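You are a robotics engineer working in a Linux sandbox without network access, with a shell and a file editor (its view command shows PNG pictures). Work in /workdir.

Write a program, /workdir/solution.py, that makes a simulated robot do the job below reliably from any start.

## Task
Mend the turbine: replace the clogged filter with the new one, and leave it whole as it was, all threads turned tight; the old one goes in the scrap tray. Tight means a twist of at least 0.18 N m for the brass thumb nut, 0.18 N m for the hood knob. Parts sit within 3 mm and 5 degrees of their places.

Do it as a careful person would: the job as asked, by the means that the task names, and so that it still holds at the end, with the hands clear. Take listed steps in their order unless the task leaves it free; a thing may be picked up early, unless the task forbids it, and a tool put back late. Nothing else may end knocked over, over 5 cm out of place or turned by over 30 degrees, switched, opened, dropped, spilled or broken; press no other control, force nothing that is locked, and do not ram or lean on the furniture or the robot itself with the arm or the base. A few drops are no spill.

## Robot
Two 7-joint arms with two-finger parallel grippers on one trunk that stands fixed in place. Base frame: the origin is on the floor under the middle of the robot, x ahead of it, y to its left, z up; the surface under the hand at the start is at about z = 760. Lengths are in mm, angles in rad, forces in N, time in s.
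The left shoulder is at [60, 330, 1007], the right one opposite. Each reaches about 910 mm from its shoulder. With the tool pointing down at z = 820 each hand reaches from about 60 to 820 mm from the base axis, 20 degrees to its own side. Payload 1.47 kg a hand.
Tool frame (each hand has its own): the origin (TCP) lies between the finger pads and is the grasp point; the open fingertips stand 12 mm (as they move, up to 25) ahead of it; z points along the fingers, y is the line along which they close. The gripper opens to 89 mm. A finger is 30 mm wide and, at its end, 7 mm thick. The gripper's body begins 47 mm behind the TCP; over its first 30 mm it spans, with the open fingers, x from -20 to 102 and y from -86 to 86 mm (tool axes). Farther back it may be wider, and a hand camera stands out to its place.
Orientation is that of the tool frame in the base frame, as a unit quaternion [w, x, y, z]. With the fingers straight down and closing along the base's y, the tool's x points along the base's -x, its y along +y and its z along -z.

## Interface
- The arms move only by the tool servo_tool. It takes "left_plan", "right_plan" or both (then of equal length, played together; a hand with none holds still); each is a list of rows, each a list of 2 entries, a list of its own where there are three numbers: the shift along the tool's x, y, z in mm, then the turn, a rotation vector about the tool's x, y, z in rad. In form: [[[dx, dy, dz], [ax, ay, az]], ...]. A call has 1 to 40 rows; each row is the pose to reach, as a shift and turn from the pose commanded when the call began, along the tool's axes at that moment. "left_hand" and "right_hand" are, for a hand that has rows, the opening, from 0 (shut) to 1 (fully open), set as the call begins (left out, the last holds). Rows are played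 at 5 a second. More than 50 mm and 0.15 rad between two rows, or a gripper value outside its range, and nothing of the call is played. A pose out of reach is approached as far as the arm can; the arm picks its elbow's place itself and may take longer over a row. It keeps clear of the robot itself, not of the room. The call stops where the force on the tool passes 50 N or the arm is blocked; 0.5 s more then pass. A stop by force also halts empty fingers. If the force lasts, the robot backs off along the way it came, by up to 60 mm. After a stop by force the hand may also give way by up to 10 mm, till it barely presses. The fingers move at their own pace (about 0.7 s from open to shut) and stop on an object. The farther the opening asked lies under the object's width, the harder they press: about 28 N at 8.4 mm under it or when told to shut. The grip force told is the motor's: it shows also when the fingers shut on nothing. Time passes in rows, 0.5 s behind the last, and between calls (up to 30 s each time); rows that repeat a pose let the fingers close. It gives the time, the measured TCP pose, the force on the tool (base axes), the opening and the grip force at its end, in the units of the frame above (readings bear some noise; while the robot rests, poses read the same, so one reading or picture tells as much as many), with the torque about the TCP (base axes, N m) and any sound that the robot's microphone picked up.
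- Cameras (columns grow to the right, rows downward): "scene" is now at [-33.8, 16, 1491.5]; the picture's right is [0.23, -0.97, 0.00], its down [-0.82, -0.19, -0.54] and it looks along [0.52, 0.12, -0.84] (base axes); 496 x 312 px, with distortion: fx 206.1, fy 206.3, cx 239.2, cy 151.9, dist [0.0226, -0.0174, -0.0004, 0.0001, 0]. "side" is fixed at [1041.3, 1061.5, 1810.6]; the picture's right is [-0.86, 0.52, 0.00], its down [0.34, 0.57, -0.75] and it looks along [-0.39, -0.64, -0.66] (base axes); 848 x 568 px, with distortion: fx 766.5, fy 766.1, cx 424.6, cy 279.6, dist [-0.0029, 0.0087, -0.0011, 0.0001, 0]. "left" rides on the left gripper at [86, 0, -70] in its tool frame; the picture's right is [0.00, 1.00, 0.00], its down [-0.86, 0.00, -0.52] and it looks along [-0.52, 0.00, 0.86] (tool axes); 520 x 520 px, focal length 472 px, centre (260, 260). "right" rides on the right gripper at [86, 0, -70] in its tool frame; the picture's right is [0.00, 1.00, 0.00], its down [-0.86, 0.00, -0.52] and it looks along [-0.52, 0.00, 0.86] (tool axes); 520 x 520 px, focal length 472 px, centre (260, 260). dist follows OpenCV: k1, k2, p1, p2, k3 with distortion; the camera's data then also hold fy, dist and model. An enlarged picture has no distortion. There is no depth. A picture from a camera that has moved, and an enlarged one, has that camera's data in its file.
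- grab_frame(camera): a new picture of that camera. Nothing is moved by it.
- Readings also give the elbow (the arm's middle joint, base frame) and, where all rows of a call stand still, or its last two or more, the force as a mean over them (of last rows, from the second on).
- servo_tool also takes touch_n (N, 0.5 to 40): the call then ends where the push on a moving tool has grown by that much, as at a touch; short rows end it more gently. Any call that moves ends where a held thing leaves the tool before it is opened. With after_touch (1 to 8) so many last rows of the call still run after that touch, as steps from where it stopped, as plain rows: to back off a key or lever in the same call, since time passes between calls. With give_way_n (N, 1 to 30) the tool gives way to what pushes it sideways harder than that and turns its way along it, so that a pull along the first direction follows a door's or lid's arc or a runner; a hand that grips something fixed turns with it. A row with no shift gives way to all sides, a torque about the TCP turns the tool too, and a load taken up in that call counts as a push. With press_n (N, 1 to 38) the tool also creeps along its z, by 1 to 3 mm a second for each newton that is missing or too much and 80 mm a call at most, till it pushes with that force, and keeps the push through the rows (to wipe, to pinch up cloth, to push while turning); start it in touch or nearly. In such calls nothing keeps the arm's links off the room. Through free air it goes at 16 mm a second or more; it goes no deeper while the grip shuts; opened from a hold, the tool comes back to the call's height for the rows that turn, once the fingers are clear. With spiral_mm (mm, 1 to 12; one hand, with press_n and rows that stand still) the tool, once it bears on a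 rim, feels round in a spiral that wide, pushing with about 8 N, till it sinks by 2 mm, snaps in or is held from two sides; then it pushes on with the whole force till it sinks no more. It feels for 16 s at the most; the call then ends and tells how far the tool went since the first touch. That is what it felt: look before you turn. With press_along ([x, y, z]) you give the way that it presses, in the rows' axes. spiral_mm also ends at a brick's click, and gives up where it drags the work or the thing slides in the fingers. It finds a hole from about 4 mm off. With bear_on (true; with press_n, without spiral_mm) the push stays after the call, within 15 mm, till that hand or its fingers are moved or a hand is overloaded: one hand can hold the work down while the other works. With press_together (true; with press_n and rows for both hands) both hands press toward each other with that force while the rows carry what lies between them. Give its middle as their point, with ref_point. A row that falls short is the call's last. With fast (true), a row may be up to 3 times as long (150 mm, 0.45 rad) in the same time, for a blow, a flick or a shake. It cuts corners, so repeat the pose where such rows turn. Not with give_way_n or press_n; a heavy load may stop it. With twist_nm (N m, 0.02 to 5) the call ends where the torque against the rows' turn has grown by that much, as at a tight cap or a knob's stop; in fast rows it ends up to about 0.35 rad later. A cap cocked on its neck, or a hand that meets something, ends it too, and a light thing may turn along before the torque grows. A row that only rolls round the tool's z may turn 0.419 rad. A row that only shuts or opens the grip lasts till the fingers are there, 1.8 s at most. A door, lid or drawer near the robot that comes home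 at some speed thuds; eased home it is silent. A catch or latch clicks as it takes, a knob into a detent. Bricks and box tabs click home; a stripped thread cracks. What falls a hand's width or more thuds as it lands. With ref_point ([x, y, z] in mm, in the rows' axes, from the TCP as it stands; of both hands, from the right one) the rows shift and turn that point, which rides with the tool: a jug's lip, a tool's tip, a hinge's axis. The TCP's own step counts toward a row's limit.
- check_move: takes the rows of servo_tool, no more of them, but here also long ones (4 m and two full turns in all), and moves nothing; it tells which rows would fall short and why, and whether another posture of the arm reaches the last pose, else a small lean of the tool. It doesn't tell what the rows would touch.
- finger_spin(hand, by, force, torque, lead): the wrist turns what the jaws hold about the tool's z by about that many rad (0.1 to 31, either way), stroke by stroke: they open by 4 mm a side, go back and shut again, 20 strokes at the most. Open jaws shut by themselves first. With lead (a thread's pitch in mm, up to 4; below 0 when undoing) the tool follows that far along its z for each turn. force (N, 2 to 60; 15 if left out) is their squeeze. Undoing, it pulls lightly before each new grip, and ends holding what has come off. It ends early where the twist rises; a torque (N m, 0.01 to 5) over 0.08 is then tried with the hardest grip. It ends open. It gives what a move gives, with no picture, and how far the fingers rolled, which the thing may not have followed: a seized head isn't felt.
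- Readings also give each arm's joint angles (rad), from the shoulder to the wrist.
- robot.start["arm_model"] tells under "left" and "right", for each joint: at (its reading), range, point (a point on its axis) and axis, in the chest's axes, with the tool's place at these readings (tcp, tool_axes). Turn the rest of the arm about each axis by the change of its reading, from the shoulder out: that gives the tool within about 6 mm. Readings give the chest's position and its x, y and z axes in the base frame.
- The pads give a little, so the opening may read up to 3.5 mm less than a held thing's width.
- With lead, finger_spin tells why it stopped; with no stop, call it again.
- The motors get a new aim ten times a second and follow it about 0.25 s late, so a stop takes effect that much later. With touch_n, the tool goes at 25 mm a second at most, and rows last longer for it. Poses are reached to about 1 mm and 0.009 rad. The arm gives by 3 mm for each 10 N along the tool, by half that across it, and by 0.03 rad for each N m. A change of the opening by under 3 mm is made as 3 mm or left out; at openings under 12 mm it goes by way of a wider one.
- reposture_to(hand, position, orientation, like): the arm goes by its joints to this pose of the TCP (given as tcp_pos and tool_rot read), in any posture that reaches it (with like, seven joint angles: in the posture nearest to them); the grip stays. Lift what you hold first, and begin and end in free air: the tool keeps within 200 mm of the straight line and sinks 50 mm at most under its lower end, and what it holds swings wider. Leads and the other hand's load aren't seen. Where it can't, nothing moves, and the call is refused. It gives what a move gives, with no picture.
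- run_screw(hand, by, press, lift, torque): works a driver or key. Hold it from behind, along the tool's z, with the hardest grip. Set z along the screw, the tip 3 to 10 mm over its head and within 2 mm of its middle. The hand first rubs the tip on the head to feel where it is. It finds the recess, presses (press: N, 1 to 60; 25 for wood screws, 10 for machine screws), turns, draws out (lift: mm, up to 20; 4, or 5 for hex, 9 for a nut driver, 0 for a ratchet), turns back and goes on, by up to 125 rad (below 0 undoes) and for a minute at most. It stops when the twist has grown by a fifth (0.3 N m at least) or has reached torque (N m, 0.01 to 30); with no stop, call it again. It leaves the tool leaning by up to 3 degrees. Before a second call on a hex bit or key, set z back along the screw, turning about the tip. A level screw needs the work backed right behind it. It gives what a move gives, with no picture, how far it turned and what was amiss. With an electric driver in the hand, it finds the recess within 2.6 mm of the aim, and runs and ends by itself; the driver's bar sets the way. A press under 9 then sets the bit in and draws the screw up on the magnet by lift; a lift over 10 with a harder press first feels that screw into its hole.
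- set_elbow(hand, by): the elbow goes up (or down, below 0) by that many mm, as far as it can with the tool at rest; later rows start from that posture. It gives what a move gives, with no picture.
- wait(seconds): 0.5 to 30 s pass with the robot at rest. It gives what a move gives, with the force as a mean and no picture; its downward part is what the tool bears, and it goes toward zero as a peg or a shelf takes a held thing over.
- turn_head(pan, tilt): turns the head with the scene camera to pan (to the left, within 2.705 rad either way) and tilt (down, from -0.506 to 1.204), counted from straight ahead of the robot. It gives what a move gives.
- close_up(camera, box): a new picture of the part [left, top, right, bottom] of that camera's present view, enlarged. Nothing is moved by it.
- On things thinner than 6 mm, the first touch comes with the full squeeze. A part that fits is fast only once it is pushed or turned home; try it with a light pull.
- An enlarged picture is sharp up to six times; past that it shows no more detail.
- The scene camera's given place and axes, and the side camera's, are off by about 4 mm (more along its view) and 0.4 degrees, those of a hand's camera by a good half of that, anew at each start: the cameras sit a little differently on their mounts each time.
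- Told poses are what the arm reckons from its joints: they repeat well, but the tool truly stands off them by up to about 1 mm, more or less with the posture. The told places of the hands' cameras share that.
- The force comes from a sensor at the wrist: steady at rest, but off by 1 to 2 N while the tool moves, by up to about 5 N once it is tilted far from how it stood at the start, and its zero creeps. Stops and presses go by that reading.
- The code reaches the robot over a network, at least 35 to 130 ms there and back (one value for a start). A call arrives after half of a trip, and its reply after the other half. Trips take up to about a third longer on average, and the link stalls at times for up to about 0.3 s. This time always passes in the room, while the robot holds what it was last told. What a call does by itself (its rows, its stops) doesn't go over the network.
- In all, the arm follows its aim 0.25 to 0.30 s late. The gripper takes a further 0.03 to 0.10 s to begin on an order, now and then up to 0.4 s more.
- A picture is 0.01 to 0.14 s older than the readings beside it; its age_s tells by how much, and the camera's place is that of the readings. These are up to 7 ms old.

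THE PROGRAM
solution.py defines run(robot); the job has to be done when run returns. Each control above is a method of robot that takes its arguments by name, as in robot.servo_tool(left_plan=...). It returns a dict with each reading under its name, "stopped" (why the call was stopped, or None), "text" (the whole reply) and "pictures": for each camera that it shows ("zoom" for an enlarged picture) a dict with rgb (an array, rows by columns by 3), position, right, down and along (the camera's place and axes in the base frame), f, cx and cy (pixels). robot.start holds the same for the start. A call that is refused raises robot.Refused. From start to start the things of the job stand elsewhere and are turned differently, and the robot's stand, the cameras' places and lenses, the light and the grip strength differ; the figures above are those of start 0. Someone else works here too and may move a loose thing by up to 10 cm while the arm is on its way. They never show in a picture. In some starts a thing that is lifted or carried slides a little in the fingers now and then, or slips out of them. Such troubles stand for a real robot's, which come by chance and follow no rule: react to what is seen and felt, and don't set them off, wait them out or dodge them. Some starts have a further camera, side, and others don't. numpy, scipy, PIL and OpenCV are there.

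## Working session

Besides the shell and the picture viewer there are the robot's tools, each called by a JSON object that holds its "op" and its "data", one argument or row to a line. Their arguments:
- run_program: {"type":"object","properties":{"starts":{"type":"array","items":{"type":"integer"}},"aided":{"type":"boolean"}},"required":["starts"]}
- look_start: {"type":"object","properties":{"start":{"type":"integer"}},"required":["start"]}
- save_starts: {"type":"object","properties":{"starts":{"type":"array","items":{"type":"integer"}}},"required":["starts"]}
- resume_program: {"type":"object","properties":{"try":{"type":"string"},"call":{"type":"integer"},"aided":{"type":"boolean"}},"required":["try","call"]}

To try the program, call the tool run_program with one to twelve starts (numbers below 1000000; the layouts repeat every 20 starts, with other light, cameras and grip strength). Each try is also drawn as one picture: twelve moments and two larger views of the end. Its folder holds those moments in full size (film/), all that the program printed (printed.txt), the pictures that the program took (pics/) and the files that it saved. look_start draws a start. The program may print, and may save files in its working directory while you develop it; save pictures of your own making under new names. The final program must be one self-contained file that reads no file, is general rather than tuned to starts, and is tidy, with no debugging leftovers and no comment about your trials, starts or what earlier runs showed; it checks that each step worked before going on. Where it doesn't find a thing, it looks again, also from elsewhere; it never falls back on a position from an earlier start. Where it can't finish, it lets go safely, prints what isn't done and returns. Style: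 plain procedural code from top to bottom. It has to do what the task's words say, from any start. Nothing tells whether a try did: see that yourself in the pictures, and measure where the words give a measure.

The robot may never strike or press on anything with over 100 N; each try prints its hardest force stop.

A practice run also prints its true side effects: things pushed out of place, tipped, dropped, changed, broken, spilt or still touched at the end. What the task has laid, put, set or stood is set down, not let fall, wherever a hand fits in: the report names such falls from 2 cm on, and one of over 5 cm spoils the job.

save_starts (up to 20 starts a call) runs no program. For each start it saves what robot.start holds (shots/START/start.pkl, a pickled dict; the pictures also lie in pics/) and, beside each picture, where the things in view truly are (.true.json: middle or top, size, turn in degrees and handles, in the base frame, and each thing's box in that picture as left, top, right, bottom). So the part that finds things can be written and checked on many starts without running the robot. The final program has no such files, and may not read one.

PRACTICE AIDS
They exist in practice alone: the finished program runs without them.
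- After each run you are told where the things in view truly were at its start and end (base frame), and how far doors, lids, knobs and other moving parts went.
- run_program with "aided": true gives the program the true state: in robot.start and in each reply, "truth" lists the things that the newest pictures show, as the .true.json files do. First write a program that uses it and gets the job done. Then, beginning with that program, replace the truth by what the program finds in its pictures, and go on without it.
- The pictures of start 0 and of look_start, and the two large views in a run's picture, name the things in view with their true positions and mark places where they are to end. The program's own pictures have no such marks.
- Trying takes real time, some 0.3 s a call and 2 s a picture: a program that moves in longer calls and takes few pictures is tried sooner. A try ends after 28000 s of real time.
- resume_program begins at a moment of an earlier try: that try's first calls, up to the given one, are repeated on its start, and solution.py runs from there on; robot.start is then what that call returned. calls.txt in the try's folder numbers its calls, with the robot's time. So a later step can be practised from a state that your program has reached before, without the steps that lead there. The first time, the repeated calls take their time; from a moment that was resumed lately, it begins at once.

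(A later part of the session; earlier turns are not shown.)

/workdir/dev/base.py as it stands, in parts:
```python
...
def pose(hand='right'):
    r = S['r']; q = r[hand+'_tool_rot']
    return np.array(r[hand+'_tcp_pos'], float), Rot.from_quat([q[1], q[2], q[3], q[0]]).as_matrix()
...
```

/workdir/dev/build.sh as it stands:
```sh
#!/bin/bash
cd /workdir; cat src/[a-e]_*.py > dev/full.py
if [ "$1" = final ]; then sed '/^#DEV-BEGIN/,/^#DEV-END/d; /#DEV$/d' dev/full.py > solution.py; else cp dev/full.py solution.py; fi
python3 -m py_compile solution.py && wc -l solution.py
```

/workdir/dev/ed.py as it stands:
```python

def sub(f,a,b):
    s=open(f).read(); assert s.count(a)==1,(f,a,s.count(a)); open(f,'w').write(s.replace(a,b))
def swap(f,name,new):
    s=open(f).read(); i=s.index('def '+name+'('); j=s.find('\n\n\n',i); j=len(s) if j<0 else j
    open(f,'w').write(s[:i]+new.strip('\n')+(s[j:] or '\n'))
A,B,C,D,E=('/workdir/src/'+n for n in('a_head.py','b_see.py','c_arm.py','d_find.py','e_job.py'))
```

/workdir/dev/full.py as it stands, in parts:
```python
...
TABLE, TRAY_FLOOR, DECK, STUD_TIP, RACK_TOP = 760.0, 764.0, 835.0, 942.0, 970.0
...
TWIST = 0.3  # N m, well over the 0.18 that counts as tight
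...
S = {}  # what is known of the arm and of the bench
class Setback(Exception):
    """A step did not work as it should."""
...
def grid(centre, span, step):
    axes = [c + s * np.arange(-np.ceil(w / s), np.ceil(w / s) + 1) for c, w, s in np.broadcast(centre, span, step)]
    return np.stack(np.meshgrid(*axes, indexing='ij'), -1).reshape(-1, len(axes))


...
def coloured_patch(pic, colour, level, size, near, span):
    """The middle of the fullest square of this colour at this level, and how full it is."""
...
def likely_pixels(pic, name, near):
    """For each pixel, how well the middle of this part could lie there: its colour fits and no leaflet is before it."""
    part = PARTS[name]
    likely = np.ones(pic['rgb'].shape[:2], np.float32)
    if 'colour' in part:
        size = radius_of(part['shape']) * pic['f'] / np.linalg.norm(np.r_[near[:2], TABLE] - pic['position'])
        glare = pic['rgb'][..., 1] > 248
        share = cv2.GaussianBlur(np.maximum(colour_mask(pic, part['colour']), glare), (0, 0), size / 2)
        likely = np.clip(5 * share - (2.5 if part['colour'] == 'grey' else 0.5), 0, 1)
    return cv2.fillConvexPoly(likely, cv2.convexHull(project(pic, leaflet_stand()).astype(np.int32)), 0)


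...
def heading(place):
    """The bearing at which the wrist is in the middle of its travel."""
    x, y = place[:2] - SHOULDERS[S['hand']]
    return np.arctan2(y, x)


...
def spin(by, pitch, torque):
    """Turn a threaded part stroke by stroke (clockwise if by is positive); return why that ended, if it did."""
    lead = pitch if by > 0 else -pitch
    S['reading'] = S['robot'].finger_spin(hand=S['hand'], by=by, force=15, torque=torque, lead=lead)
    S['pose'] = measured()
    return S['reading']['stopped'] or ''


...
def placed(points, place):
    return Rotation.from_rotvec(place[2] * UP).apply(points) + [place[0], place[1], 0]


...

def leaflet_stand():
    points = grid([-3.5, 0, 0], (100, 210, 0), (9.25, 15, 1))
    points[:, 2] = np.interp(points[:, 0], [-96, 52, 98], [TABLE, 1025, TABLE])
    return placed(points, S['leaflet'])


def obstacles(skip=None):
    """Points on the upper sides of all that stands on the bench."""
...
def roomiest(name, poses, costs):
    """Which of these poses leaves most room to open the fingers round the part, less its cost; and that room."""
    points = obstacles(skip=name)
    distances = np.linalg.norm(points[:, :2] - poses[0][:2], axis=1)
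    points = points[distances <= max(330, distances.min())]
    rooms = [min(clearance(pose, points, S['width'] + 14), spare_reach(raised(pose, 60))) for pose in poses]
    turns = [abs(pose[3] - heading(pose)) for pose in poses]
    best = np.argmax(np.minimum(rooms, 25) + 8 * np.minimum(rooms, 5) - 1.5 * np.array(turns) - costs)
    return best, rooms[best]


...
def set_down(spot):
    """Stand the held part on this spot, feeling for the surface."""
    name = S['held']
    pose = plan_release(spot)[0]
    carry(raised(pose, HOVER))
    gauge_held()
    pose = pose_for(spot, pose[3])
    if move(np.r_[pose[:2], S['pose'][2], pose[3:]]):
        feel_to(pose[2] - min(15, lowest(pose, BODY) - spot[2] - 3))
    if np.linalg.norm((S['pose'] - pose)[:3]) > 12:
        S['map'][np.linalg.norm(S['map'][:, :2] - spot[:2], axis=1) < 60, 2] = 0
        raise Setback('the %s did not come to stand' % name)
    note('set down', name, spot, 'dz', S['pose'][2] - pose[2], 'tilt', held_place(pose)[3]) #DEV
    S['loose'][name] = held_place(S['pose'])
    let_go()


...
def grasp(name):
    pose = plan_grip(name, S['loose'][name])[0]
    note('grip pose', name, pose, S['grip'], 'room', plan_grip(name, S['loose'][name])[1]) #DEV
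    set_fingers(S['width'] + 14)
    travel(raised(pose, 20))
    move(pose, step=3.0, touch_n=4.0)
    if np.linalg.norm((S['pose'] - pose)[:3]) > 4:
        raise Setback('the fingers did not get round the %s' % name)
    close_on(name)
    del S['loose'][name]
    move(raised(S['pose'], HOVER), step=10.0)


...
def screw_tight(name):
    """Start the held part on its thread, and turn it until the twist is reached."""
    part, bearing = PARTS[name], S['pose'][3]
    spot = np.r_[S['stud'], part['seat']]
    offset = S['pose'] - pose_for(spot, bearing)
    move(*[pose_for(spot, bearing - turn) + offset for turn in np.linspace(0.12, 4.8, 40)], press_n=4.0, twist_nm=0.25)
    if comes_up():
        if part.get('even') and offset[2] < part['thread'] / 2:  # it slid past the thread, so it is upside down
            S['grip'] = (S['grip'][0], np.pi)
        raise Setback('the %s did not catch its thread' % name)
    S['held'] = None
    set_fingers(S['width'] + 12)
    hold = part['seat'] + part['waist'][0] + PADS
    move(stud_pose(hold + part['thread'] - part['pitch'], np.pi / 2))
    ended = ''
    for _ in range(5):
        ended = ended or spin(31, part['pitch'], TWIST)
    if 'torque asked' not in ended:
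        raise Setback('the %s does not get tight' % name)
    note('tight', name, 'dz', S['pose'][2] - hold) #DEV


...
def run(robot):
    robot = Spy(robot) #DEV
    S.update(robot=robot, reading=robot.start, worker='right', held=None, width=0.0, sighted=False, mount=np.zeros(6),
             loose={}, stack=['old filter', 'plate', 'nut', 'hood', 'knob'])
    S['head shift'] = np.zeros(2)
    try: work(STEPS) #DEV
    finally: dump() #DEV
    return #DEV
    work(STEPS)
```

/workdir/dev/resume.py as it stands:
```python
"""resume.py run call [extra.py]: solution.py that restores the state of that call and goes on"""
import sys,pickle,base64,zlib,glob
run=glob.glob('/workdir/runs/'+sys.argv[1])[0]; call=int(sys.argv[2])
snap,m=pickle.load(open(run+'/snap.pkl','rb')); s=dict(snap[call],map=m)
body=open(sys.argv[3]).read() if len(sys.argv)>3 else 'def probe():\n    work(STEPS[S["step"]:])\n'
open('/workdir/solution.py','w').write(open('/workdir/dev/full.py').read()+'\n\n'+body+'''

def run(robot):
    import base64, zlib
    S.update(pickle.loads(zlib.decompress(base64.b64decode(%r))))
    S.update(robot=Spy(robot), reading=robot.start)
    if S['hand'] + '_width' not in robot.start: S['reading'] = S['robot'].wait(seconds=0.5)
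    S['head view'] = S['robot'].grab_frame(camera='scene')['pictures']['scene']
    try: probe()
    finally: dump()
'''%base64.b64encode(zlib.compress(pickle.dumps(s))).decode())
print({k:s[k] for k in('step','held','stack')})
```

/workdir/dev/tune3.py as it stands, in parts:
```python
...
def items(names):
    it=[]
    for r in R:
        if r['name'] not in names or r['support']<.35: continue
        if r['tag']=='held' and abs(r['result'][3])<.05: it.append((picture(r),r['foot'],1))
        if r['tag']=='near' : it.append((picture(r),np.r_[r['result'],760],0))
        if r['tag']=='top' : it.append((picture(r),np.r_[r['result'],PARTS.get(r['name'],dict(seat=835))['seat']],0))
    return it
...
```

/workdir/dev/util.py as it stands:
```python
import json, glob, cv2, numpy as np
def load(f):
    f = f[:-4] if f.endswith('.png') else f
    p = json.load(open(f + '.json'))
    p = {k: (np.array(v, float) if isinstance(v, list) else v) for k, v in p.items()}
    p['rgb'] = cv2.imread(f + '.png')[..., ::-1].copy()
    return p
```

{"op": "resume_program", "data": {
  "try": "044_start113",
  "call": 222,
  "aided": true
}}

```text
start 113: the program ran to its end; ended at 1111 s after 39 calls; force stops 0; side effects: none; picture: runs/047_start113/film.png
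truly, at the start (base frame, mm): new filter middle [453.0, 220.0, 782.0], turned 178.0 degrees; filter hood middle [475.0, 70.0, 884.0], turned -90.0 degrees; hood knob middle [475.0, 70.0, 942.0], turned -90.0 degrees; scrap tray top [490.0, -120.0, 764.0], turned -90.0 degrees; scrap tray middle [490.0, -120.0, 772.0], turned -90.0 degrees; spray turbine middle [475.0, 77.0, 851.0], turned -90.0 degrees; rack pole middle [634.0, 268.0, 874.0], turned -152.0 degrees; rack pole middle [648.0, 93.0, 874.0], turned 161.0 degrees; spray turbine leaflet middle [476.0, 481.0, 893.0], turned -94.0 degrees
truly, at the end (base frame, mm): new filter middle [475.0, 71.0, 861.0], turned -56.0 degrees; filter plate middle [475.0, 71.0, 891.0], turned -95.0 degrees; filter hood middle [458.0, -266.0, 809.0], turned -129.0 degrees; brass thumb nut middle [475.0, 70.0, 904.0], turned 166.0 degrees; hood knob middle [358.0, -189.0, 768.0], turned -143.0 degrees; clogged filter middle [494.0, -120.0, 786.0], turned -85.0 degrees; scrap tray top [490.0, -120.0, 764.0], turned -90.0 degrees; spray turbine middle [475.0, 77.0, 851.0], turned -90.0 degrees; rack pole middle [648.0, 93.0, 874.0], turned 161.0 degrees; scrap tray middle [490.0, -120.0, 772.0], turned -90.0 degrees; rack pole middle [634.0, 268.0, 874.0], turned -152.0 degrees; spray turbine leaflet middle [476.0, 481.0, 893.0], turned -94.0 degrees; front left rack shelf middle [881.0, 199.0, 778.0], turned 4.0 degrees
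begin [169.0]
again 0.35 [166.0] the twist at the wrist rose to the torque asked for 
again 0.35 [166.0]  
again 0.4 [165.0] the twist at the wrist rose to the torque asked for 
again 0.6 [165.0]  
clock: 1005.2
left_tcp_pos: [269.7, 520.2, 1199.5]
left_tool_rot: [0.0, 0.934, 0.358, -0.001]
left_ft_force: [-0.9, 0.0, -0.6]
left_mean force: [-0.91, -0.08, -0.5]
left_wrist_torque: [-0.02, -0.13, -0.01]
left_width: 88.8
left_gripper_force: 0.0
left_joint angles: [-0.155, -0.588, -0.332, 1.847, -0.188, 1.854, 0.246]
left_elbow: [-62.0, 327.8, 1278.0]
right_tcp_pos: [474.0, 70.9, 924.6]
right_tool_rot: [-0.001, 0.935, -0.354, -0.003]
right_ft_force: [-0.1, 0.0, -0.6]
right_mean force: [-0.15, 0.12, -0.6]
right_wrist_torque: [0.0, -0.01, 0.0]
right_width: 41.6
right_gripper_force: 0.1
right_joint angles: [0.677, 0.393, 0.106, 1.653, -0.04, 1.1, 1.52]
right_elbow: [180.9, -224.9, 1258.0]
chest position: [0.1, 0.0, 1007.0]
chest axes: [[1.0, 0.0, 0.0], [0.0, 1.0, 0.0], [0.0, 0.0, 1.0]]
head pan, tilt: [0.098, 0.901]
fingers rolled: 1.501
strokes: 2
undone [-124.0]
0.06 [-175.0] the twist at the wri 
0.1 [-176.0] the twist at the wri 
0.14 [-179.0] the twist at the wri 
0.18 [178.0] the twist at the wri 
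0.22 [176.0] the twist at the wri 
0.26 [175.0] the twist at the wri 
0.3 [166.0] the twist at the wri
```

```bash
cd /workdir && cat > /tmp/lf.py <<'EOF'
import glob,json,re,pickle,numpy as np
np.set_printoptions(suppress=True,precision=1,linewidth=200)
T={}
for f in glob.glob('/workdir/shots/*/pics/*.true.json'):
    lay=int(f.split('/')[3].replace('start',''))%20
    for t in json.load(open(f))['things']:
        if 'centre' in t: T.setdefault(lay,{})[t['name']]=t
E=[];ET=[]
for run in sorted(glob.glob('/workdir/runs/03[5-9]*')+glob.glob('/workdir/runs/04[04]*')):
    try: snap,m=pickle.load(open(run+'/snap.pkl','rb'))
    except Exception: continue
    lay=int(run.split('start')[1])%20
    s=[v for k,v in sorted(snap.items()) if v.get('step')==1 and 'leaflet' in v]
    t=T[lay].get('spray turbine leaflet')
    if not s or not t: continue
    s=s[0]; st=np.array(T[lay]['filter hood']['centre'][:2]); off=s['stud']-st
    E.append(np.r_[s['leaflet'][:2]-t['centre'][:2]-off, np.degrees(s['leaflet'][2])-t['yaw']-90]); ET.append(s['tray'][:2]-st-[15,-190]-off)
E=np.array(E);ET=np.array(ET); print(len(E),'leaflet mean',E.mean(0),'sd',E.std(0),'min',E.min(0),'max',E.max(0)); print('tray',ET.mean(0),ET.std(0),abs(ET).max(0))
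print(T[0]['spray turbine leaflet'])
EOF
python3 /tmp/lf.py
```

```text
38 leaflet mean [1.9 0.9 0.1] sd [2.  2.  0.4] min [-1.7 -4.5 -0.8] max [8.2 6.3 1.1]
tray [-0.4  1.1] [1.1 1.8] [2.1 4.7]
{'name': 'spray turbine leaflet', 'centre': [419.0, 480.0, 893.0], 'size': [420.0, 193.0, 265.0], 'yaw': -90.0, 'tilt': 0, 'foot_top_z': [760.0, 1025.0], 'box': [222, 0, 520, 306]}
```

```bash
cd /workdir && cat > /tmp/e3.py <<'EOF'
import sys; sys.path.insert(0,'/workdir/dev')
from ed import *
swap(C,'leaflet_stand','''
def leaflet_stand():
    """Points on the leaflet's stand, taken a little larger because it is seen only from afar."""
    points = grid([-3.5, 0, 0], (100, 217, 0), (9.25, 15.5, 1))
    points[:, 2] = np.interp(points[:, 0], [-100, 52, 100], [TABLE, 1030, TABLE])
    return placed(points, S['leaflet'])
''')
sub(C,'''    turns = [abs(pose[3] - heading(pose)) for pose in poses]
''','''    turns = [abs(pose[3] - heading(pose)) for pose in poses]
    for blocked in S['blocked']:
        costs = costs + 40 * (np.linalg.norm((poses - blocked) / [30, 30, 30, 0.5, 0.1, 0.1], axis=1) < 1)
''')
sub(C,'''    """Which of these poses leaves most room to open the fingers round the part, less its cost; and that room."""
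''','''    """Which of these poses leaves most room to open the fingers round the part, less its cost; and that room.

    A pose costs more if the hand was blocked on its way to a like one."""
''')
sub(E,'''        raise Setback('the fingers did not get round the %s' % name)
''','''        S['blocked'].append(pose)
        raise Setback('the fingers did not get round the %s' % name)
''')
sub(E,'''        S['map'][np.linalg.norm(S['map'][:, :2] - spot[:2], axis=1) < 60, 2] = 0
''','''        S['blocked'].append(pose)
        S['map'][np.linalg.norm(S['map'][:, :2] - spot[:2], axis=1) < 60, 2] = 0
''')
sub(E,'''        raise Setback('the %s does not get tight' % name)
''','''        raise Setback('the %s does not get tight' % name)
    spin(1.0, part['pitch'], TWIST + 0.05)  # snug it up, as a stop in mid-stroke can come a little early
''')
sub(E,'''             loose={}, stack=''','''             blocked=[], loose={}, stack=''')
sub('/workdir/dev/resume.py',"s=dict(snap[call],map=m)","s=dict({'blocked':[]},**snap[call],map=m)")
EOF
python3 /tmp/e3.py && dev/build.sh && grep -n 'def restore' -A8 dev/*.py | head -20
```

```text
1386 solution.py
dev/rec.py:19:def restore(run,call):
dev/rec.py-20-    snap,m=pickle.load(open(run+'/snap.pkl','rb')); S.clear(); S.update(snap[call],map=m,reading=dict(clock=0)); S.setdefault('worker',S.get('hand'))
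dev/rec.py-21-def place_outline(name,x,pic):
dev/rec.py-22-    sh=PARTS[name]['shape']; a=axis_of(x); return turned_outline(sh,(x[:3]-a*height_of(sh)/2)[None],a,pic['position'])
dev/rec.py-23-def outline_of(r,pic):
dev/rec.py-24-    n=r['name']; x=np.array(r['result'])
dev/rec.py-25-    if n in('case','tray'): return straight_outline(CASE_EDGES if n=='case' else TRAY_EDGES,x[None])
dev/rec.py-26-    shape=STUD_END if n=='tip' else PARTS[n]['shape']
dev/rec.py-27-    if r['tag']=='held': return turned_outline(shape,r['foot'][None],r['axis'],pic['position'])
```

```bash
cd /workdir && sed -i "s/S.setdefault('worker',S.get('hand'))/S.setdefault('worker',S.get('hand')); S.setdefault('blocked',[])/" dev/rec.py && timeout 570 python3 dev/parksim.py '04[04]_*' 2>&1 | cut -c1-200
```

```text
44_start123 3 r knob [ 487 -399] r44 hood [ 607 -423] r32 nut [ 511 -495] r25 plate [ 595 -555] r32 | rooms 27/0.00 29/0.00 32/0.00 25/0.00 32/0.00
44_start122 2 r knob [ 448 -250] r51 hood [ 568 -262] r28 nut [ 484 -334] r27 plate [ 568 -394] r27 | rooms 9/0.00 25/0.00 28/0.00 27/0.00 27/0.00
44_start121 1 r knob [ 529 -272] r45 hood [ 589 -368] r25 nut [ 445 -308] r28 plate [421 -68] r31 | rooms 6/0.00 25/0.00 25/0.00 28/0.00 31/0.00
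44_start120 0 r knob [ 351 -252] r54 hood [ 471 -264] r32 nut [ 387 -336] r27 plate [ 471 -396] r32 | rooms 10/-0.15 26/0.00 32/0.00 27/0.00 32/0.00
44_start119 19 r knob [ 437 -265] r50 hood [ 557 -277] r27 nut [ 473 -349] r27 plate [ 557 -409] r31 | rooms 22/0.00 25/0.00 27/0.00 27/0.00 31/0.00
44_start118 18 l knob [458  -7] r28 hood [ 482 -199] r24 nut [446 112] r19 plate [446 -91] r27 | rooms 30/0.00 28/0.00 24/0.00 19/0.00 27/0.00
44_start117 17 r knob [ 460 -349] r41 hood [ 568 -385] r26 nut [ 472 -445] r27 plate [ 544 -517] r30 | rooms 11/-0.15 30/0.00 26/0.00 27/0.00 30/0.00
44_start116 16 r knob [ 546 -360] r45 hood [ 654 -396] r27 nut [ 558 -456] r26 plate [ 618 -540] r50 | rooms 35/0.00 29/0.00 27/0.00 26/0.00 50/0.00
44_start115 15 r knob [ 547 -407] r45 hood [ 655 -443] r32 nut [ 559 -503] r29 plate [ 595 -599] r54 | rooms 26/0.00 25/0.00 32/0.00 29/0.00 54/0.00
44_start114 14 r knob [ 443 -363] r45 hood [ 563 -375] r26 nut [ 479 -447] r27 plate [ 563 -507] r29 | rooms 28/0.00 28/0.00 26/0.00 27/0.00 29/0.00
44_start113 13 r knob [ 459 -271] r47 hood [ 543 -355] r24 nut [ 399 -343] r27 plate [ 447 -439] r31 | rooms 7/-0.15 25/0.00 24/0.00 27/0.00 31/0.00
44_start112 12 r knob [ 496 -321] r48 hood [ 580 -405] r24 nut [ 436 -393] r37 plate [ 484 -489] r29 | rooms 34/0.00 24/0.00 24/0.00 37/0.00 29/0.00
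40_start111 11 r knob [ 498 -351] r45 hood [ 618 -363] r32 nut [ 534 -435] r27 plate [ 618 -495] r36 | rooms 30/0.00 29/0.00 32/0.00 27/0.00 36/0.00
40_start110 10 r knob [ 401 -201] r58 hood [ 521 -213] r31 nut [ 437 -285] r26 plate [ 521 -345] r34 | rooms 31/0.00 25/0.00 31/0.00 26/0.00 34/0.00
40_start109 9 r knob [ 503 -323] r48 hood [ 587 -407] r26 nut [ 443 -395] r37 plate [ 491 -491] r29 | rooms 27/0.00 24/0.00 26/0.00 37/0.00 29/0.00
40_start108 8 r knob [ 440 -312] r47 hood [ 560 -324] r33 nut [ 476 -396] r26 plate [ 560 -456] r38 | rooms 31/0.00 26/0.00 33/0.00 26/0.00 38/0.00
40_start107 7 r knob [ 497 -422] r48 hood [ 593 -482] r25 nut [ 461 -506] r33 plate [ 521 -590] r33 | rooms 31/0.00 29/0.00 25/0.00 33/0.00 33/0.00
40_start106 6 r knob [ 393 -359] r45 hood [ 513 -383] r28 nut [ 417 -455] r25 plate [ 501 -515] r32 | rooms 25/0.00 27/0.00 28/0.00 25/0.00 32/0.00
40_start105 5 r knob [ 390 -359] r45 hood [ 510 -371] r31 nut [ 426 -443] r26 plate [ 510 -503] r29 | rooms 31/0.00 27/0.00 31/0.00 26/0.00 29/0.00
40_start104 4 l knob [472 -48] r25 hood [472 203] r30 nut [ 472 -168] r28 plate [ 472 -108] r27 | rooms 12/0.00 17/0.00 30/0.00 17/0.00 27/0.00
```

```bash
cd /workdir && python3 dev/summ.py '044_*' | grep -v -E 'servo|held ' | cut -c1-170; grep -n '^INJECT' solution.py
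```

```text
    #98 545s set down nut [ 450.42 -389.77  760.  ] dz 2.1 tilt 0.0
    #112 568s SETBACK the plate slipped from the fingers
    #52 261s SETBACK the knob slipped from the fingers
    moved knob 57 [ 379.4 -210.1  768.5    0.     0. ] [ 358.3 -187.4  768.5    0.     0. ]
    #154 640s SETBACK the fingers did not close on the new filter
    #202 749s touch plate True dz 17.48 [-0.28 -0.47]
    #258 1014s SETBACK the hood slipped from the fingers
    moved new filter 164 [398.7  74.  782.5   0.    0. ] [407.4 -16.1 782.5   0.    0. ]
    moved hood 268 [ 412.4 -265.4  809.5    0.     0. ] [ 445.2 -305.   809.5    0.     0. ]
    #193 741s touch plate True dz 17.51 [ 0.17 -0.26]
    #216 780s SETBACK the nut slipped from the fingers
    #234 811s SETBACK the nut slipped from the fingers
    moved new filter 155 [507.4  37.3 782.5   0.    0. ] [571.5  70.9 782.5   0.    0. ]
    moved nut 226 [ 509.6 -462.8  766.4    0.     0. ] [ 526.1 -485.8  766.4    0.     0. ]
    moved nut 244 [ 498.  -391.1  766.4    0.     0. ] [ 500.  -438.5  766.4    0.     0. ]
    #184 708s touch plate True dz 17.05 [ 0.06 -0.49]
    #70 297s SETBACK the hood slipped from the fingers
    #208 769s SETBACK the nut slipped from the fingers
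    #263 1032s touch hood True dz 6.01 [-0.06  0.52]
    moved hood 75 [ 566.5 -267.   809.5    0.     0. ] [ 550.5 -264.5  809.5    0.     0. ]
    moved nut 218 [ 398.7 -266.2  766.4    0.     0. ] [ 414.7 -305.5  766.4    0.     0. ]
    #98 548s SETBACK the nut slipped from the fingers
    #158 665s SETBACK the fingers did not get round the new filter
    #174 698s SETBACK the fingers did not get round the new filter
    #190 732s SETBACK the fingers did not get round the new filter
    #206 767s SETBACK the fingers did not get round the new filter
    #222 801s SETBACK the fingers did not get round the new filter
    #238 836s SETBACK the fingers did not get round the new filter
    moved nut 103 [ 297.9 -227.8  766.4    0.     0. ] [ 301.8 -194.1  766.4    0.     0. ]
    #183 689s touch plate True dz 17.04 [-0.02 -0.57]
    #98 535s SETBACK the nut slipped from the fingers
    #277 1174s tight knob dz 2.5
    moved nut 103 [ 413.6 -149.4  766.4    0.     0. ] [ 418.  -118.6  766.4    0.     0. ]
    #217 908s tight nut dz 2.8
70:INJECT = 0; DEV = {}
```

{"op": "run_program", "data": {
  "starts": [140,141,142,133,137,124,138,160,153,157,135,136],
  "aided": false
}}

```text
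start 140: the program ran to its end; ended at 1266 s after 306 calls; force stops 0; side effects: none; picture: runs/048_start140/film.png
truly, at the start (base frame, mm): new filter middle [409.0, 217.0, 782.0], turned 162.0 degrees; filter hood middle [425.0, 70.0, 884.0], turned -90.0 degrees; hood knob middle [425.0, 70.0, 942.0], turned -90.0 degrees; scrap tray top [440.0, -120.0, 764.0], turned -90.0 degrees; scrap tray middle [440.0, -120.0, 772.0], turned -90.0 degrees; spray turbine middle [425.0, 77.0, 851.0], turned -90.0 degrees; rack pole middle [598.0, 93.0, 874.0], turned 161.0 degrees; rack pole middle [584.0, 268.0, 874.0], turned -152.0 degrees
truly, at the end (base frame, mm): new filter middle [425.0, 70.0, 861.0], turned -70.0 degrees; filter hood middle [425.0, 70.0, 884.0], turned 147.0 degrees; hood knob middle [425.0, 70.0, 942.0], turned -56.0 degrees; clogged filter middle [443.0, -120.0, 786.0], turned -85.0 degrees; scrap tray top [440.0, -120.0, 764.0], turned -90.0 degrees; spray turbine leaflet middle [419.0, 480.0, 893.0], turned -90.0 degrees
Setback: the plate slipped from the fingers
Setback: the hood slipped from the fingers
Done.

start 141: the program ran to its end; ended at 1333 s after 324 calls; force stops 0; side effects: none; picture: runs/048_start141/film.png
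truly, at the start (base frame, mm): new filter middle [409.0, 151.0, 782.0], turned -35.0 degrees; filter hood middle [525.0, 70.0, 884.0], turned -90.0 degrees; hood knob middle [525.0, 70.0, 942.0], turned -90.0 degrees; scrap tray top [540.0, -120.0, 764.0], turned -90.0 degrees; spray turbine leaflet middle [478.0, 423.0, 893.0], turned -93.0 degrees
truly, at the end (base frame, mm): new filter middle [525.0, 70.0, 861.0], turned -106.0 degrees; filter hood middle [525.0, 70.0, 884.0], turned -91.0 degrees; hood knob middle [525.0, 70.0, 942.0], turned -62.0 degrees; clogged filter middle [539.0, -120.0, 786.0], turned 0.0 degrees; scrap tray top [540.0, -120.0, 764.0], turned -90.0 degrees; spray turbine leaflet middle [478.0, 423.0, 893.0], turned -93.0 degrees
Setback: the old filter slipped from the fingers
Done.

start 142: the program ran to its end; ended at 1219 s after 306 calls; force stops 0; side effects: none; picture: runs/048_start142/film.png
truly, at the start (base frame, mm): new filter middle [412.0, 164.0, 782.0], turned 92.0 degrees; filter hood middle [525.0, 70.0, 884.0], turned -90.0 degrees; hood knob middle [525.0, 70.0, 942.0], turned -90.0 degrees; scrap tray top [540.0, -120.0, 764.0], turned -90.0 degrees; spray turbine leaflet middle [485.0, 427.0, 893.0], turned -88.0 degrees; spray turbine middle [525.0, 77.0, 851.0], turned -90.0 degrees
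truly, at the end (base frame, mm): new filter middle [525.0, 70.0, 861.0], turned -71.0 degrees; filter hood middle [526.0, 70.0, 884.0], turned -94.0 degrees; hood knob middle [525.0, 70.0, 942.0], turned -65.0 degrees; clogged filter middle [539.0, -119.0, 786.0], turned -73.0 degrees; scrap tray top [540.0, -120.0, 764.0], turned -90.0 degrees; spray turbine leaflet middle [485.0, 427.0, 893.0], turned -88.0 degrees
Setback: the nut slipped from the fingers
Done.

start 133: the program ran to its end; ended at 1225 s after 303 calls; force stops 0; side effects: none; picture: runs/048_start133/film.png
truly, at the start (base frame, mm): new filter middle [453.0, 220.0, 782.0], turned 178.0 degrees; filter hood middle [475.0, 70.0, 884.0], turned -90.0 degrees; hood knob middle [475.0, 70.0, 942.0], turned -90.0 degrees; scrap tray top [490.0, -120.0, 764.0], turned -90.0 degrees; spray turbine middle [475.0, 77.0, 851.0], turned -90.0 degrees; rack pole middle [634.0, 268.0, 874.0], turned -152.0 degrees; rack pole middle [648.0, 92.0, 874.0], turned 161.0 degrees; spray turbine leaflet middle [476.0, 480.0, 893.0], turned -94.0 degrees
truly, at the end (base frame, mm): new filter middle [475.0, 70.0, 861.0], turned -56.0 degrees; filter hood middle [475.0, 70.0, 884.0], turned -90.0 degrees; hood knob middle [475.0, 70.0, 942.0], turned -61.0 degrees; clogged filter middle [488.0, -119.0, 786.0], turned -85.0 degrees; scrap tray top [490.0, -120.0, 764.0], turned -90.0 degrees; spray turbine leaflet middle [476.0, 480.0, 893.0], turned -94.0 degrees
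Setback: the plate slipped from the fingers
Done.

start 137: the program ran to its end; ended at 1301 s after 294 calls; force stops 0; side effects: none; picture: runs/048_start137/film.png
truly, at the start (base frame, mm): new filter middle [462.0, 116.0, 782.0], turned -114.0 degrees; filter hood middle [525.0, -30.0, 884.0], turned -90.0 degrees; hood knob middle [525.0, -30.0, 942.0], turned -90.0 degrees; scrap tray top [540.0, -220.0, 764.0], turned -90.0 degrees
truly, at the end (base frame, mm): new filter middle [525.0, -30.0, 861.0], turned -14.0 degrees; filter hood middle [525.0, -30.0, 884.0], turned -90.0 degrees; hood knob middle [525.0, -30.0, 942.0], turned -73.0 degrees; clogged filter middle [540.0, -219.0, 786.0], turned -64.0 degrees; scrap tray top [540.0, -220.0, 764.0], turned -90.0 degrees; spray turbine leaflet middle [495.0, 381.0, 893.0], turned -90.0 degrees
Done.

start 124: the program ran to its end; ended at 1160 s after 285 calls; force stops 0; side effects: none; picture: runs/048_start124/film.png
truly, at the start (base frame, mm): new filter middle [452.0, 84.0, 782.0], turned -172.0 degrees; filter hood middle [575.0, 70.0, 884.0], turned -90.0 degrees; hood knob middle [575.0, 70.0, 942.0], turned -90.0 degrees; scrap tray top [590.0, -120.0, 764.0], turned -90.0 degrees
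truly, at the end (base frame, mm): new filter middle [575.0, 70.0, 861.0], turned 124.0 degrees; filter hood middle [575.0, 70.0, 884.0], turned -90.0 degrees; hood knob middle [575.0, 70.0, 942.0], turned -57.0 degrees; clogged filter middle [592.0, -120.0, 786.0], turned -115.0 degrees; scrap tray top [590.0, -120.0, 764.0], turned -90.0 degrees
Done.

start 138: the program ran to its end; ended at 1181 s after 293 calls; force stops 0; side effects: none; picture: runs/048_start138/film.png
truly, at the start (base frame, mm): new filter middle [447.0, 224.0, 782.0], turned -1.0 degrees; filter hood middle [575.0, 120.0, 884.0], turned -90.0 degrees; hood knob middle [575.0, 120.0, 942.0], turned -90.0 degrees; scrap tray top [590.0, -70.0, 764.0], turned -90.0 degrees
truly, at the end (base frame, mm): new filter middle [575.0, 120.0, 861.0], turned -8.0 degrees; filter hood middle [575.0, 120.0, 884.0], turned -91.0 degrees; hood knob middle [575.0, 120.0, 942.0], turned -61.0 degrees; clogged filter middle [592.0, -71.0, 786.0], turned -110.0 degrees; scrap tray top [590.0, -70.0, 764.0], turned -90.0 degrees
Done.

start 160: the program ran to its end; ended at 1210 s after 293 calls; force stops 0; side effects: none; picture: runs/048_start160/film.png
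truly, at the start (base frame, mm): new filter middle [409.0, 217.0, 782.0], turned 162.0 degrees; filter hood middle [425.0, 70.0, 884.0], turned -90.0 degrees; hood knob middle [425.0, 70.0, 942.0], turned -90.0 degrees; scrap tray top [440.0, -120.0, 764.0], turned -90.0 degrees; rack pole middle [584.0, 268.0, 874.0], turned -152.0 degrees; spray turbine middle [425.0, 77.0, 851.0], turned -90.0 degrees; scrap tray middle [440.0, -120.0, 772.0], turned -90.0 degrees; rack pole middle [598.0, 93.0, 874.0], turned 161.0 degrees
truly, at the end (base frame, mm): new filter middle [425.0, 70.0, 861.0], turned -70.0 degrees; filter hood middle [425.0, 70.0, 884.0], turned -90.0 degrees; hood knob middle [425.0, 70.0, 942.0], turned -54.0 degrees; clogged filter middle [440.0, -120.0, 786.0], turned -86.0 degrees; scrap tray top [440.0, -120.0, 764.0], turned -90.0 degrees; spray turbine leaflet middle [419.0, 480.0, 893.0], turned -90.0 degrees
Done.

start 153: the program ran to its end; ended at 83 s after 115 calls; force stops 0; side effects: none; picture: runs/048_start153/film.png
truly, at the start (base frame, mm): new filter middle [453.0, 220.0, 782.0], turned 178.0 degrees; filter hood middle [475.0, 70.0, 884.0], turned -90.0 degrees; hood knob middle [475.0, 70.0, 942.0], turned -90.0 degrees; scrap tray top [490.0, -120.0, 764.0], turned -90.0 degrees; spray turbine middle [475.0, 77.0, 851.0], turned -90.0 degrees; scrap tray middle [490.0, -120.0, 772.0], turned -90.0 degrees; rack pole middle [634.0, 268.0, 874.0], turned -152.0 degrees; rack pole middle [648.0, 93.0, 874.0], turned 161.0 degrees; spray turbine leaflet middle [476.0, 481.0, 893.0], turned -94.0 degrees
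truly, at the end (base frame, mm): new filter middle [453.0, 220.0, 782.0], turned 178.0 degrees; filter hood middle [475.0, 70.0, 884.0], turned -90.0 degrees; hood knob middle [475.0, 70.0, 942.0], turned -90.0 degrees; scrap tray top [490.0, -120.0, 764.0], turned -90.0 degrees; spray turbine leaflet middle [476.0, 481.0, 893.0], turned -94.0 degrees
Setback: the turbine, the tray, the leaflet and the new filter were not all seen
Setback: the turbine, the tray, the leaflet and the new filter were not all seen
Setback: the turbine, the tray, the leaflet and the new filter were not all seen
Setback: the turbine, the tray, the leaflet and the new filter were not all seen
Setback: the turbine, the tray, the leaflet and the new filter were not all seen
Setback: the turbine, the tray, the leaflet and the new filter were not all seen
Not done: find the turbine, remove the knob, remove the hood, remove the nut, remove the plate, scrap the old filter, install the new filter, install the plate, install the nut, install the hood, install the knob, check the old filter

start 157: the program ran to its end; ended at 1269 s after 301 calls; force stops 0; side effects: none; picture: runs/048_start157/film.png
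truly, at the start (base frame, mm): new filter middle [462.0, 116.0, 782.0], turned -114.0 degrees; filter hood middle [525.0, -30.0, 884.0], turned -90.0 degrees; hood knob middle [525.0, -30.0, 942.0], turned -90.0 degrees; scrap tray top [540.0, -220.0, 764.0], turned -90.0 degrees; spray turbine middle [525.0, -23.0, 851.0], turned -90.0 degrees; rack pole middle [684.0, 168.0, 874.0], turned -152.0 degrees; rack pole middle [698.0, -8.0, 874.0], turned 161.0 degrees
truly, at the end (base frame, mm): new filter middle [525.0, -30.0, 861.0], turned -14.0 degrees; filter hood middle [525.0, -30.0, 884.0], turned -85.0 degrees; hood knob middle [525.0, -30.0, 942.0], turned -74.0 degrees; clogged filter middle [539.0, -219.0, 786.0], turned -67.0 degrees; scrap tray top [540.0, -220.0, 764.0], turned -90.0 degrees; spray turbine leaflet middle [495.0, 381.0, 893.0], turned -90.0 degrees
Setback: the old filter slipped from the fingers
Done.

start 135: the program ran to its end; ended at 1272 s after 290 calls; force stops 0; side effects: none; picture: runs/048_start135/film.png
truly, at the start (base frame, mm): new filter middle [504.0, 37.0, 782.0], turned 19.0 degrees; filter hood middle [625.0, -80.0, 884.0], turned -90.0 degrees; hood knob middle [625.0, -80.0, 942.0], turned -90.0 degrees; scrap tray top [640.0, -270.0, 764.0], turned -90.0 degrees; spray turbine middle [625.0, -73.0, 851.0], turned -90.0 degrees; spray turbine leaflet middle [589.0, 332.0, 893.0], turned -91.0 degrees; rack pole middle [784.0, 118.0, 874.0], turned -152.0 degrees
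truly, at the end (base frame, mm): new filter middle [625.0, -80.0, 861.0], turned -55.0 degrees; filter hood middle [625.0, -80.0, 884.0], turned -84.0 degrees; hood knob middle [625.0, -80.0, 942.0], turned -84.0 degrees; clogged filter middle [639.0, -271.0, 786.0], turned -62.0 degrees; scrap tray top [640.0, -270.0, 764.0], turned -90.0 degrees
Setback: the hood slipped from the fingers
Done.

start 136: the program ran to its end; ended at 1203 s after 292 calls; force stops 0; side effects: none; picture: runs/048_start136/film.png
truly, at the start (base frame, mm): new filter middle [506.0, -10.0, 782.0], turned -23.0 degrees; filter hood middle [625.0, -30.0, 884.0], turned -90.0 degrees; hood knob middle [625.0, -30.0, 942.0], turned -90.0 degrees; scrap tray top [640.0, -220.0, 764.0], turned -90.0 degrees
truly, at the end (base frame, mm): new filter middle [624.0, -30.0, 861.0], turned -7.0 degrees; filter hood middle [625.0, -30.0, 884.0], turned -85.0 degrees; hood knob middle [624.0, -30.0, 942.0], turned -77.0 degrees; clogged filter middle [639.0, -222.0, 786.0], turned -62.0 degrees; scrap tray top [640.0, -220.0, 764.0], turned -90.0 degrees
Done.
```

```bash
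cd /workdir; grep survey runs/048_start153/log.txt | head -6 | cut -c1-220; ls runs/048_start153/pics | head -12; cat dev/rec.py | head -18; python3 - <<'EOF'
import glob,cv2,numpy as np
fs=sorted(glob.glob('/workdir/runs/048_start153/pics/*.png'))
fs=[f for f in fs if 'zoom' in f][:6]
ims=[cv2.resize(cv2.imread(f),(560,360)) for f in fs]
cv2.imwrite('/workdir/v1.png',np.vstack([np.hstack(ims[:3]),np.hstack(ims[3:6])])); print(fs)
EOF
```

```text
000_left.json
000_left.png
000_right.json
000_right.png
000_scene.json
000_scene.png
000_side.json
000_side.png
006_scene.json
006_scene.png
007_zoom.json
007_zoom.png
import sys, os, glob, pickle
sys.path.insert(0,'/workdir/dev')
cwd=os.getcwd(); os.chdir('/tmp')
from full import *
import full
os.chdir(cwd)
from util import load
def files(run):
    calls=[int(l.split()[0]) for l in open(run+'/calls.txt') if l.split()[-1] in('grab_frame','close_up')]
    fs=sorted((f for f in glob.glob(run+'/pics/*.png') if not os.path.basename(f).startswith('000_')),key=lambda f:int(os.path.basename(f).split('_')[0]))
    return dict(zip(calls[len(calls)-len(fs):],fs))
def records(run):
    F=files(run); R=pickle.load(open(run+'/records.pkl','rb'))
    for r in R: r['file']=F.get(r['call']); r['run']=run
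    return R
def picture(r):
    p=load(r['file']); p['call']=r['call']
    return with_mount(p,r['mount']) if r.get('head') is None else dict(p,position=p['position']+np.r_[r['head'],0])
['/workdir/runs/048_start153/pics/007_zoom.png', '/workdir/runs/048_start153/pics/010_zoom.png', '/workdir/runs/048_start153/pics/013_zoom.png', '/workdir/runs/048_start153/pics/016_zoom.png', '/workdir/runs/048_start153/pics/019_zoom.png', '/workdir/runs/048_start153/pics/027_zoom.png']
```

View /workdir/v1.png

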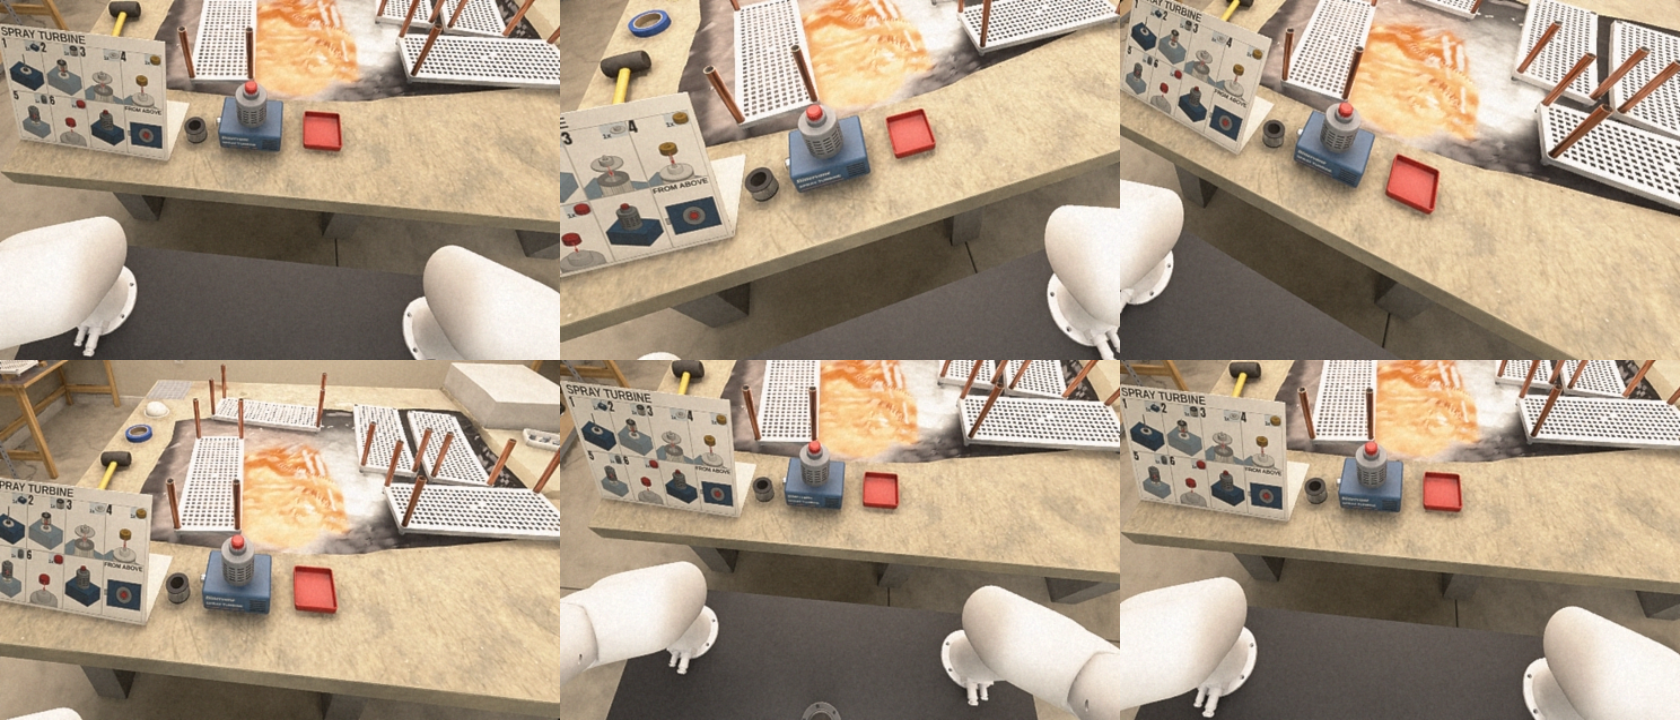

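```bash
cd /workdir && cat > /tmp/c1.py <<'EOF'
import sys; sys.path.insert(0,'/workdir/dev')
from rec import *
out=[]
for run in sorted(glob.glob('/workdir/runs/03[5-9]*')+glob.glob('/workdir/runs/04[048]*')):
    fs=sorted(glob.glob(run+'/pics/007_zoom.png'))
    if not fs: continue
    pic=load(fs[0])
    if pic['position'][2]<1400: continue
    case,blue=coloured_patch(pic,'blue',820,150,(500,0),400); tray,red=coloured_patch(pic,'red',772,100,(500,0),500)
    out.append((min(blue/.35,red/.7),run[-12:],blue,red,case,tray))
for o in sorted(out,key=lambda o:o[0])[:8]: print(*o)
print(len(out))
EOF
python3 /tmp/c1.py; ls shots | wc -l; ls shots | head -50 | tr '\n' ' '; ls shots/*/pics | head -14; cat dev/util.py | head -30
```

```text
0.6507937 048_start153 0.22777778 1.0 [450.  75.] [ 485. -120.]
1.2260727 040_start109 0.42912543 1.0 [510.  20.] [ 540. -175.]
1.2549014 040_start100 0.43921548 1.0 [420.  65.] [ 445. -125.]
1.4200615 /036_start70 0.6425521 0.994043 [460. 120.] [490. -65.]
1.4273263 044_start112 0.6370236 0.9991284 [510.  20.] [ 530. -170.]
1.427839 044_start119 0.5978016 0.9994873 [515.  65.] [ 535. -130.]
1.4283413 048_start157 0.67031574 0.9998389 [520. -35.] [ 545. -225.]
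1.4284041 /036_start68 0.56699216 0.9998828 [520.  20.] [ 545. -170.]
72
20
0 1 10 11 12 13 14 15 16 17 18 19 2 3 4 5 6 7 8 9 shots/0/pics:
000_left.json
000_left.png
000_left.true.json
000_right.json
000_right.png
000_right.true.json
000_scene.json
000_scene.png
000_scene.true.json
000_side.json
000_side.png
000_side.true.json

import json, glob, cv2, numpy as np
def load(f):
    f = f[:-4] if f.endswith('.png') else f
    p = json.load(open(f + '.json'))
    p = {k: (np.array(v, float) if isinstance(v, list) else v) for k, v in p.items()}
    p['rgb'] = cv2.imread(f + '.png')[..., ::-1].copy()
    return p
```

{"op": "save_starts", "data": {
  "starts": [5000,5001,5002,5003,5004,5005,5006,5007,5008,5009,5010,5011,5012,5013,5014,5015,5016,5017,5018,5019]
}}

```text
shots/5000: start.pkl, pics/000_scene.true.json, pics/000_right.true.json, pics/000_left.true.json, pics/000_side.true.json
shots/5001: start.pkl, pics/000_scene.true.json, pics/000_right.true.json, pics/000_left.true.json, pics/000_side.true.json
shots/5002: start.pkl, pics/000_scene.true.json, pics/000_right.true.json, pics/000_left.true.json, pics/000_side.true.json
shots/5003: start.pkl, pics/000_scene.true.json, pics/000_right.true.json, pics/000_left.true.json, pics/000_side.true.json
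shots/5004: start.pkl, pics/000_scene.true.json, pics/000_right.true.json, pics/000_left.true.json, pics/000_side.true.json
shots/5005: start.pkl, pics/000_scene.true.json, pics/000_right.true.json, pics/000_left.true.json, pics/000_side.true.json
shots/5006: start.pkl, pics/000_scene.true.json, pics/000_right.true.json, pics/000_left.true.json, pics/000_side.true.json
shots/5007: start.pkl, pics/000_scene.true.json, pics/000_right.true.json, pics/000_left.true.json, pics/000_side.true.json
shots/5008: start.pkl, pics/000_scene.true.json, pics/000_right.true.json, pics/000_left.true.json, pics/000_side.true.json
shots/5009: start.pkl, pics/000_scene.true.json, pics/000_right.true.json, pics/000_left.true.json, pics/000_side.true.json
shots/5010: start.pkl, pics/000_scene.true.json, pics/000_right.true.json, pics/000_left.true.json, pics/000_side.true.json
shots/5011: start.pkl, pics/000_scene.true.json, pics/000_right.true.json, pics/000_left.true.json, pics/000_side.true.json
shots/5012: start.pkl, pics/000_scene.true.json, pics/000_right.true.json, pics/000_left.true.json, pics/000_side.true.json
shots/5013: start.pkl, pics/000_scene.true.json, pics/000_right.true.json, pics/000_left.true.json, pics/000_side.true.json
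shots/5014: start.pkl, pics/000_scene.true.json, pics/000_right.true.json, pics/000_left.true.json, pics/000_side.true.json
shots/5015: start.pkl, pics/000_scene.true.json, pics/000_right.true.json, pics/000_left.true.json, pics/000_side.true.json
shots/5016: start.pkl, pics/000_scene.true.json, pics/000_right.true.json, pics/000_left.true.json, pics/000_side.true.json
shots/5017: start.pkl, pics/000_scene.true.json, pics/000_right.true.json, pics/000_left.true.json, pics/000_side.true.json
shots/5018: start.pkl, pics/000_scene.true.json, pics/000_right.true.json, pics/000_left.true.json, pics/000_side.true.json
shots/5019: start.pkl, pics/000_scene.true.json, pics/000_right.true.json, pics/000_left.true.json, pics/000_side.true.json
```

{"op": "save_starts", "data": {
  "starts": [5020,5021,5022,5023,5024,5025,5026,5027,5028,5029,5030,5031,5032,5033,5034,5035,5036,5037,5038,5039]
}}

```text
shots/5020: start.pkl, pics/000_scene.true.json, pics/000_right.true.json, pics/000_left.true.json, pics/000_side.true.json
shots/5021: start.pkl, pics/000_scene.true.json, pics/000_right.true.json, pics/000_left.true.json, pics/000_side.true.json
shots/5022: start.pkl, pics/000_scene.true.json, pics/000_right.true.json, pics/000_left.true.json, pics/000_side.true.json
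shots/5023: start.pkl, pics/000_scene.true.json, pics/000_right.true.json, pics/000_left.true.json, pics/000_side.true.json
shots/5024: start.pkl, pics/000_scene.true.json, pics/000_right.true.json, pics/000_left.true.json, pics/000_side.true.json
shots/5025: start.pkl, pics/000_scene.true.json, pics/000_right.true.json, pics/000_left.true.json, pics/000_side.true.json
shots/5026: start.pkl, pics/000_scene.true.json, pics/000_right.true.json, pics/000_left.true.json, pics/000_side.true.json
shots/5027: start.pkl, pics/000_scene.true.json, pics/000_right.true.json, pics/000_left.true.json, pics/000_side.true.json
shots/5028: start.pkl, pics/000_scene.true.json, pics/000_right.true.json, pics/000_left.true.json, pics/000_side.true.json
shots/5029: start.pkl, pics/000_scene.true.json, pics/000_right.true.json, pics/000_left.true.json, pics/000_side.true.json
shots/5030: start.pkl, pics/000_scene.true.json, pics/000_right.true.json, pics/000_left.true.json, pics/000_side.true.json
shots/5031: start.pkl, pics/000_scene.true.json, pics/000_right.true.json, pics/000_left.true.json, pics/000_side.true.json
shots/5032: start.pkl, pics/000_scene.true.json, pics/000_right.true.json, pics/000_left.true.json, pics/000_side.true.json
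shots/5033: start.pkl, pics/000_scene.true.json, pics/000_right.true.json, pics/000_left.true.json, pics/000_side.true.json
shots/5034: start.pkl, pics/000_scene.true.json, pics/000_right.true.json, pics/000_left.true.json, pics/000_side.true.json
shots/5035: start.pkl, pics/000_scene.true.json, pics/000_right.true.json, pics/000_left.true.json, pics/000_side.true.json
shots/5036: start.pkl, pics/000_scene.true.json, pics/000_right.true.json, pics/000_left.true.json, pics/000_side.true.json
shots/5037: start.pkl, pics/000_scene.true.json, pics/000_right.true.json, pics/000_left.true.json, pics/000_side.true.json
shots/5038: start.pkl, pics/000_scene.true.json, pics/000_right.true.json, pics/000_left.true.json, pics/000_side.true.json
shots/5039: start.pkl, pics/000_scene.true.json, pics/000_right.true.json, pics/000_left.true.json, pics/000_side.true.json
```

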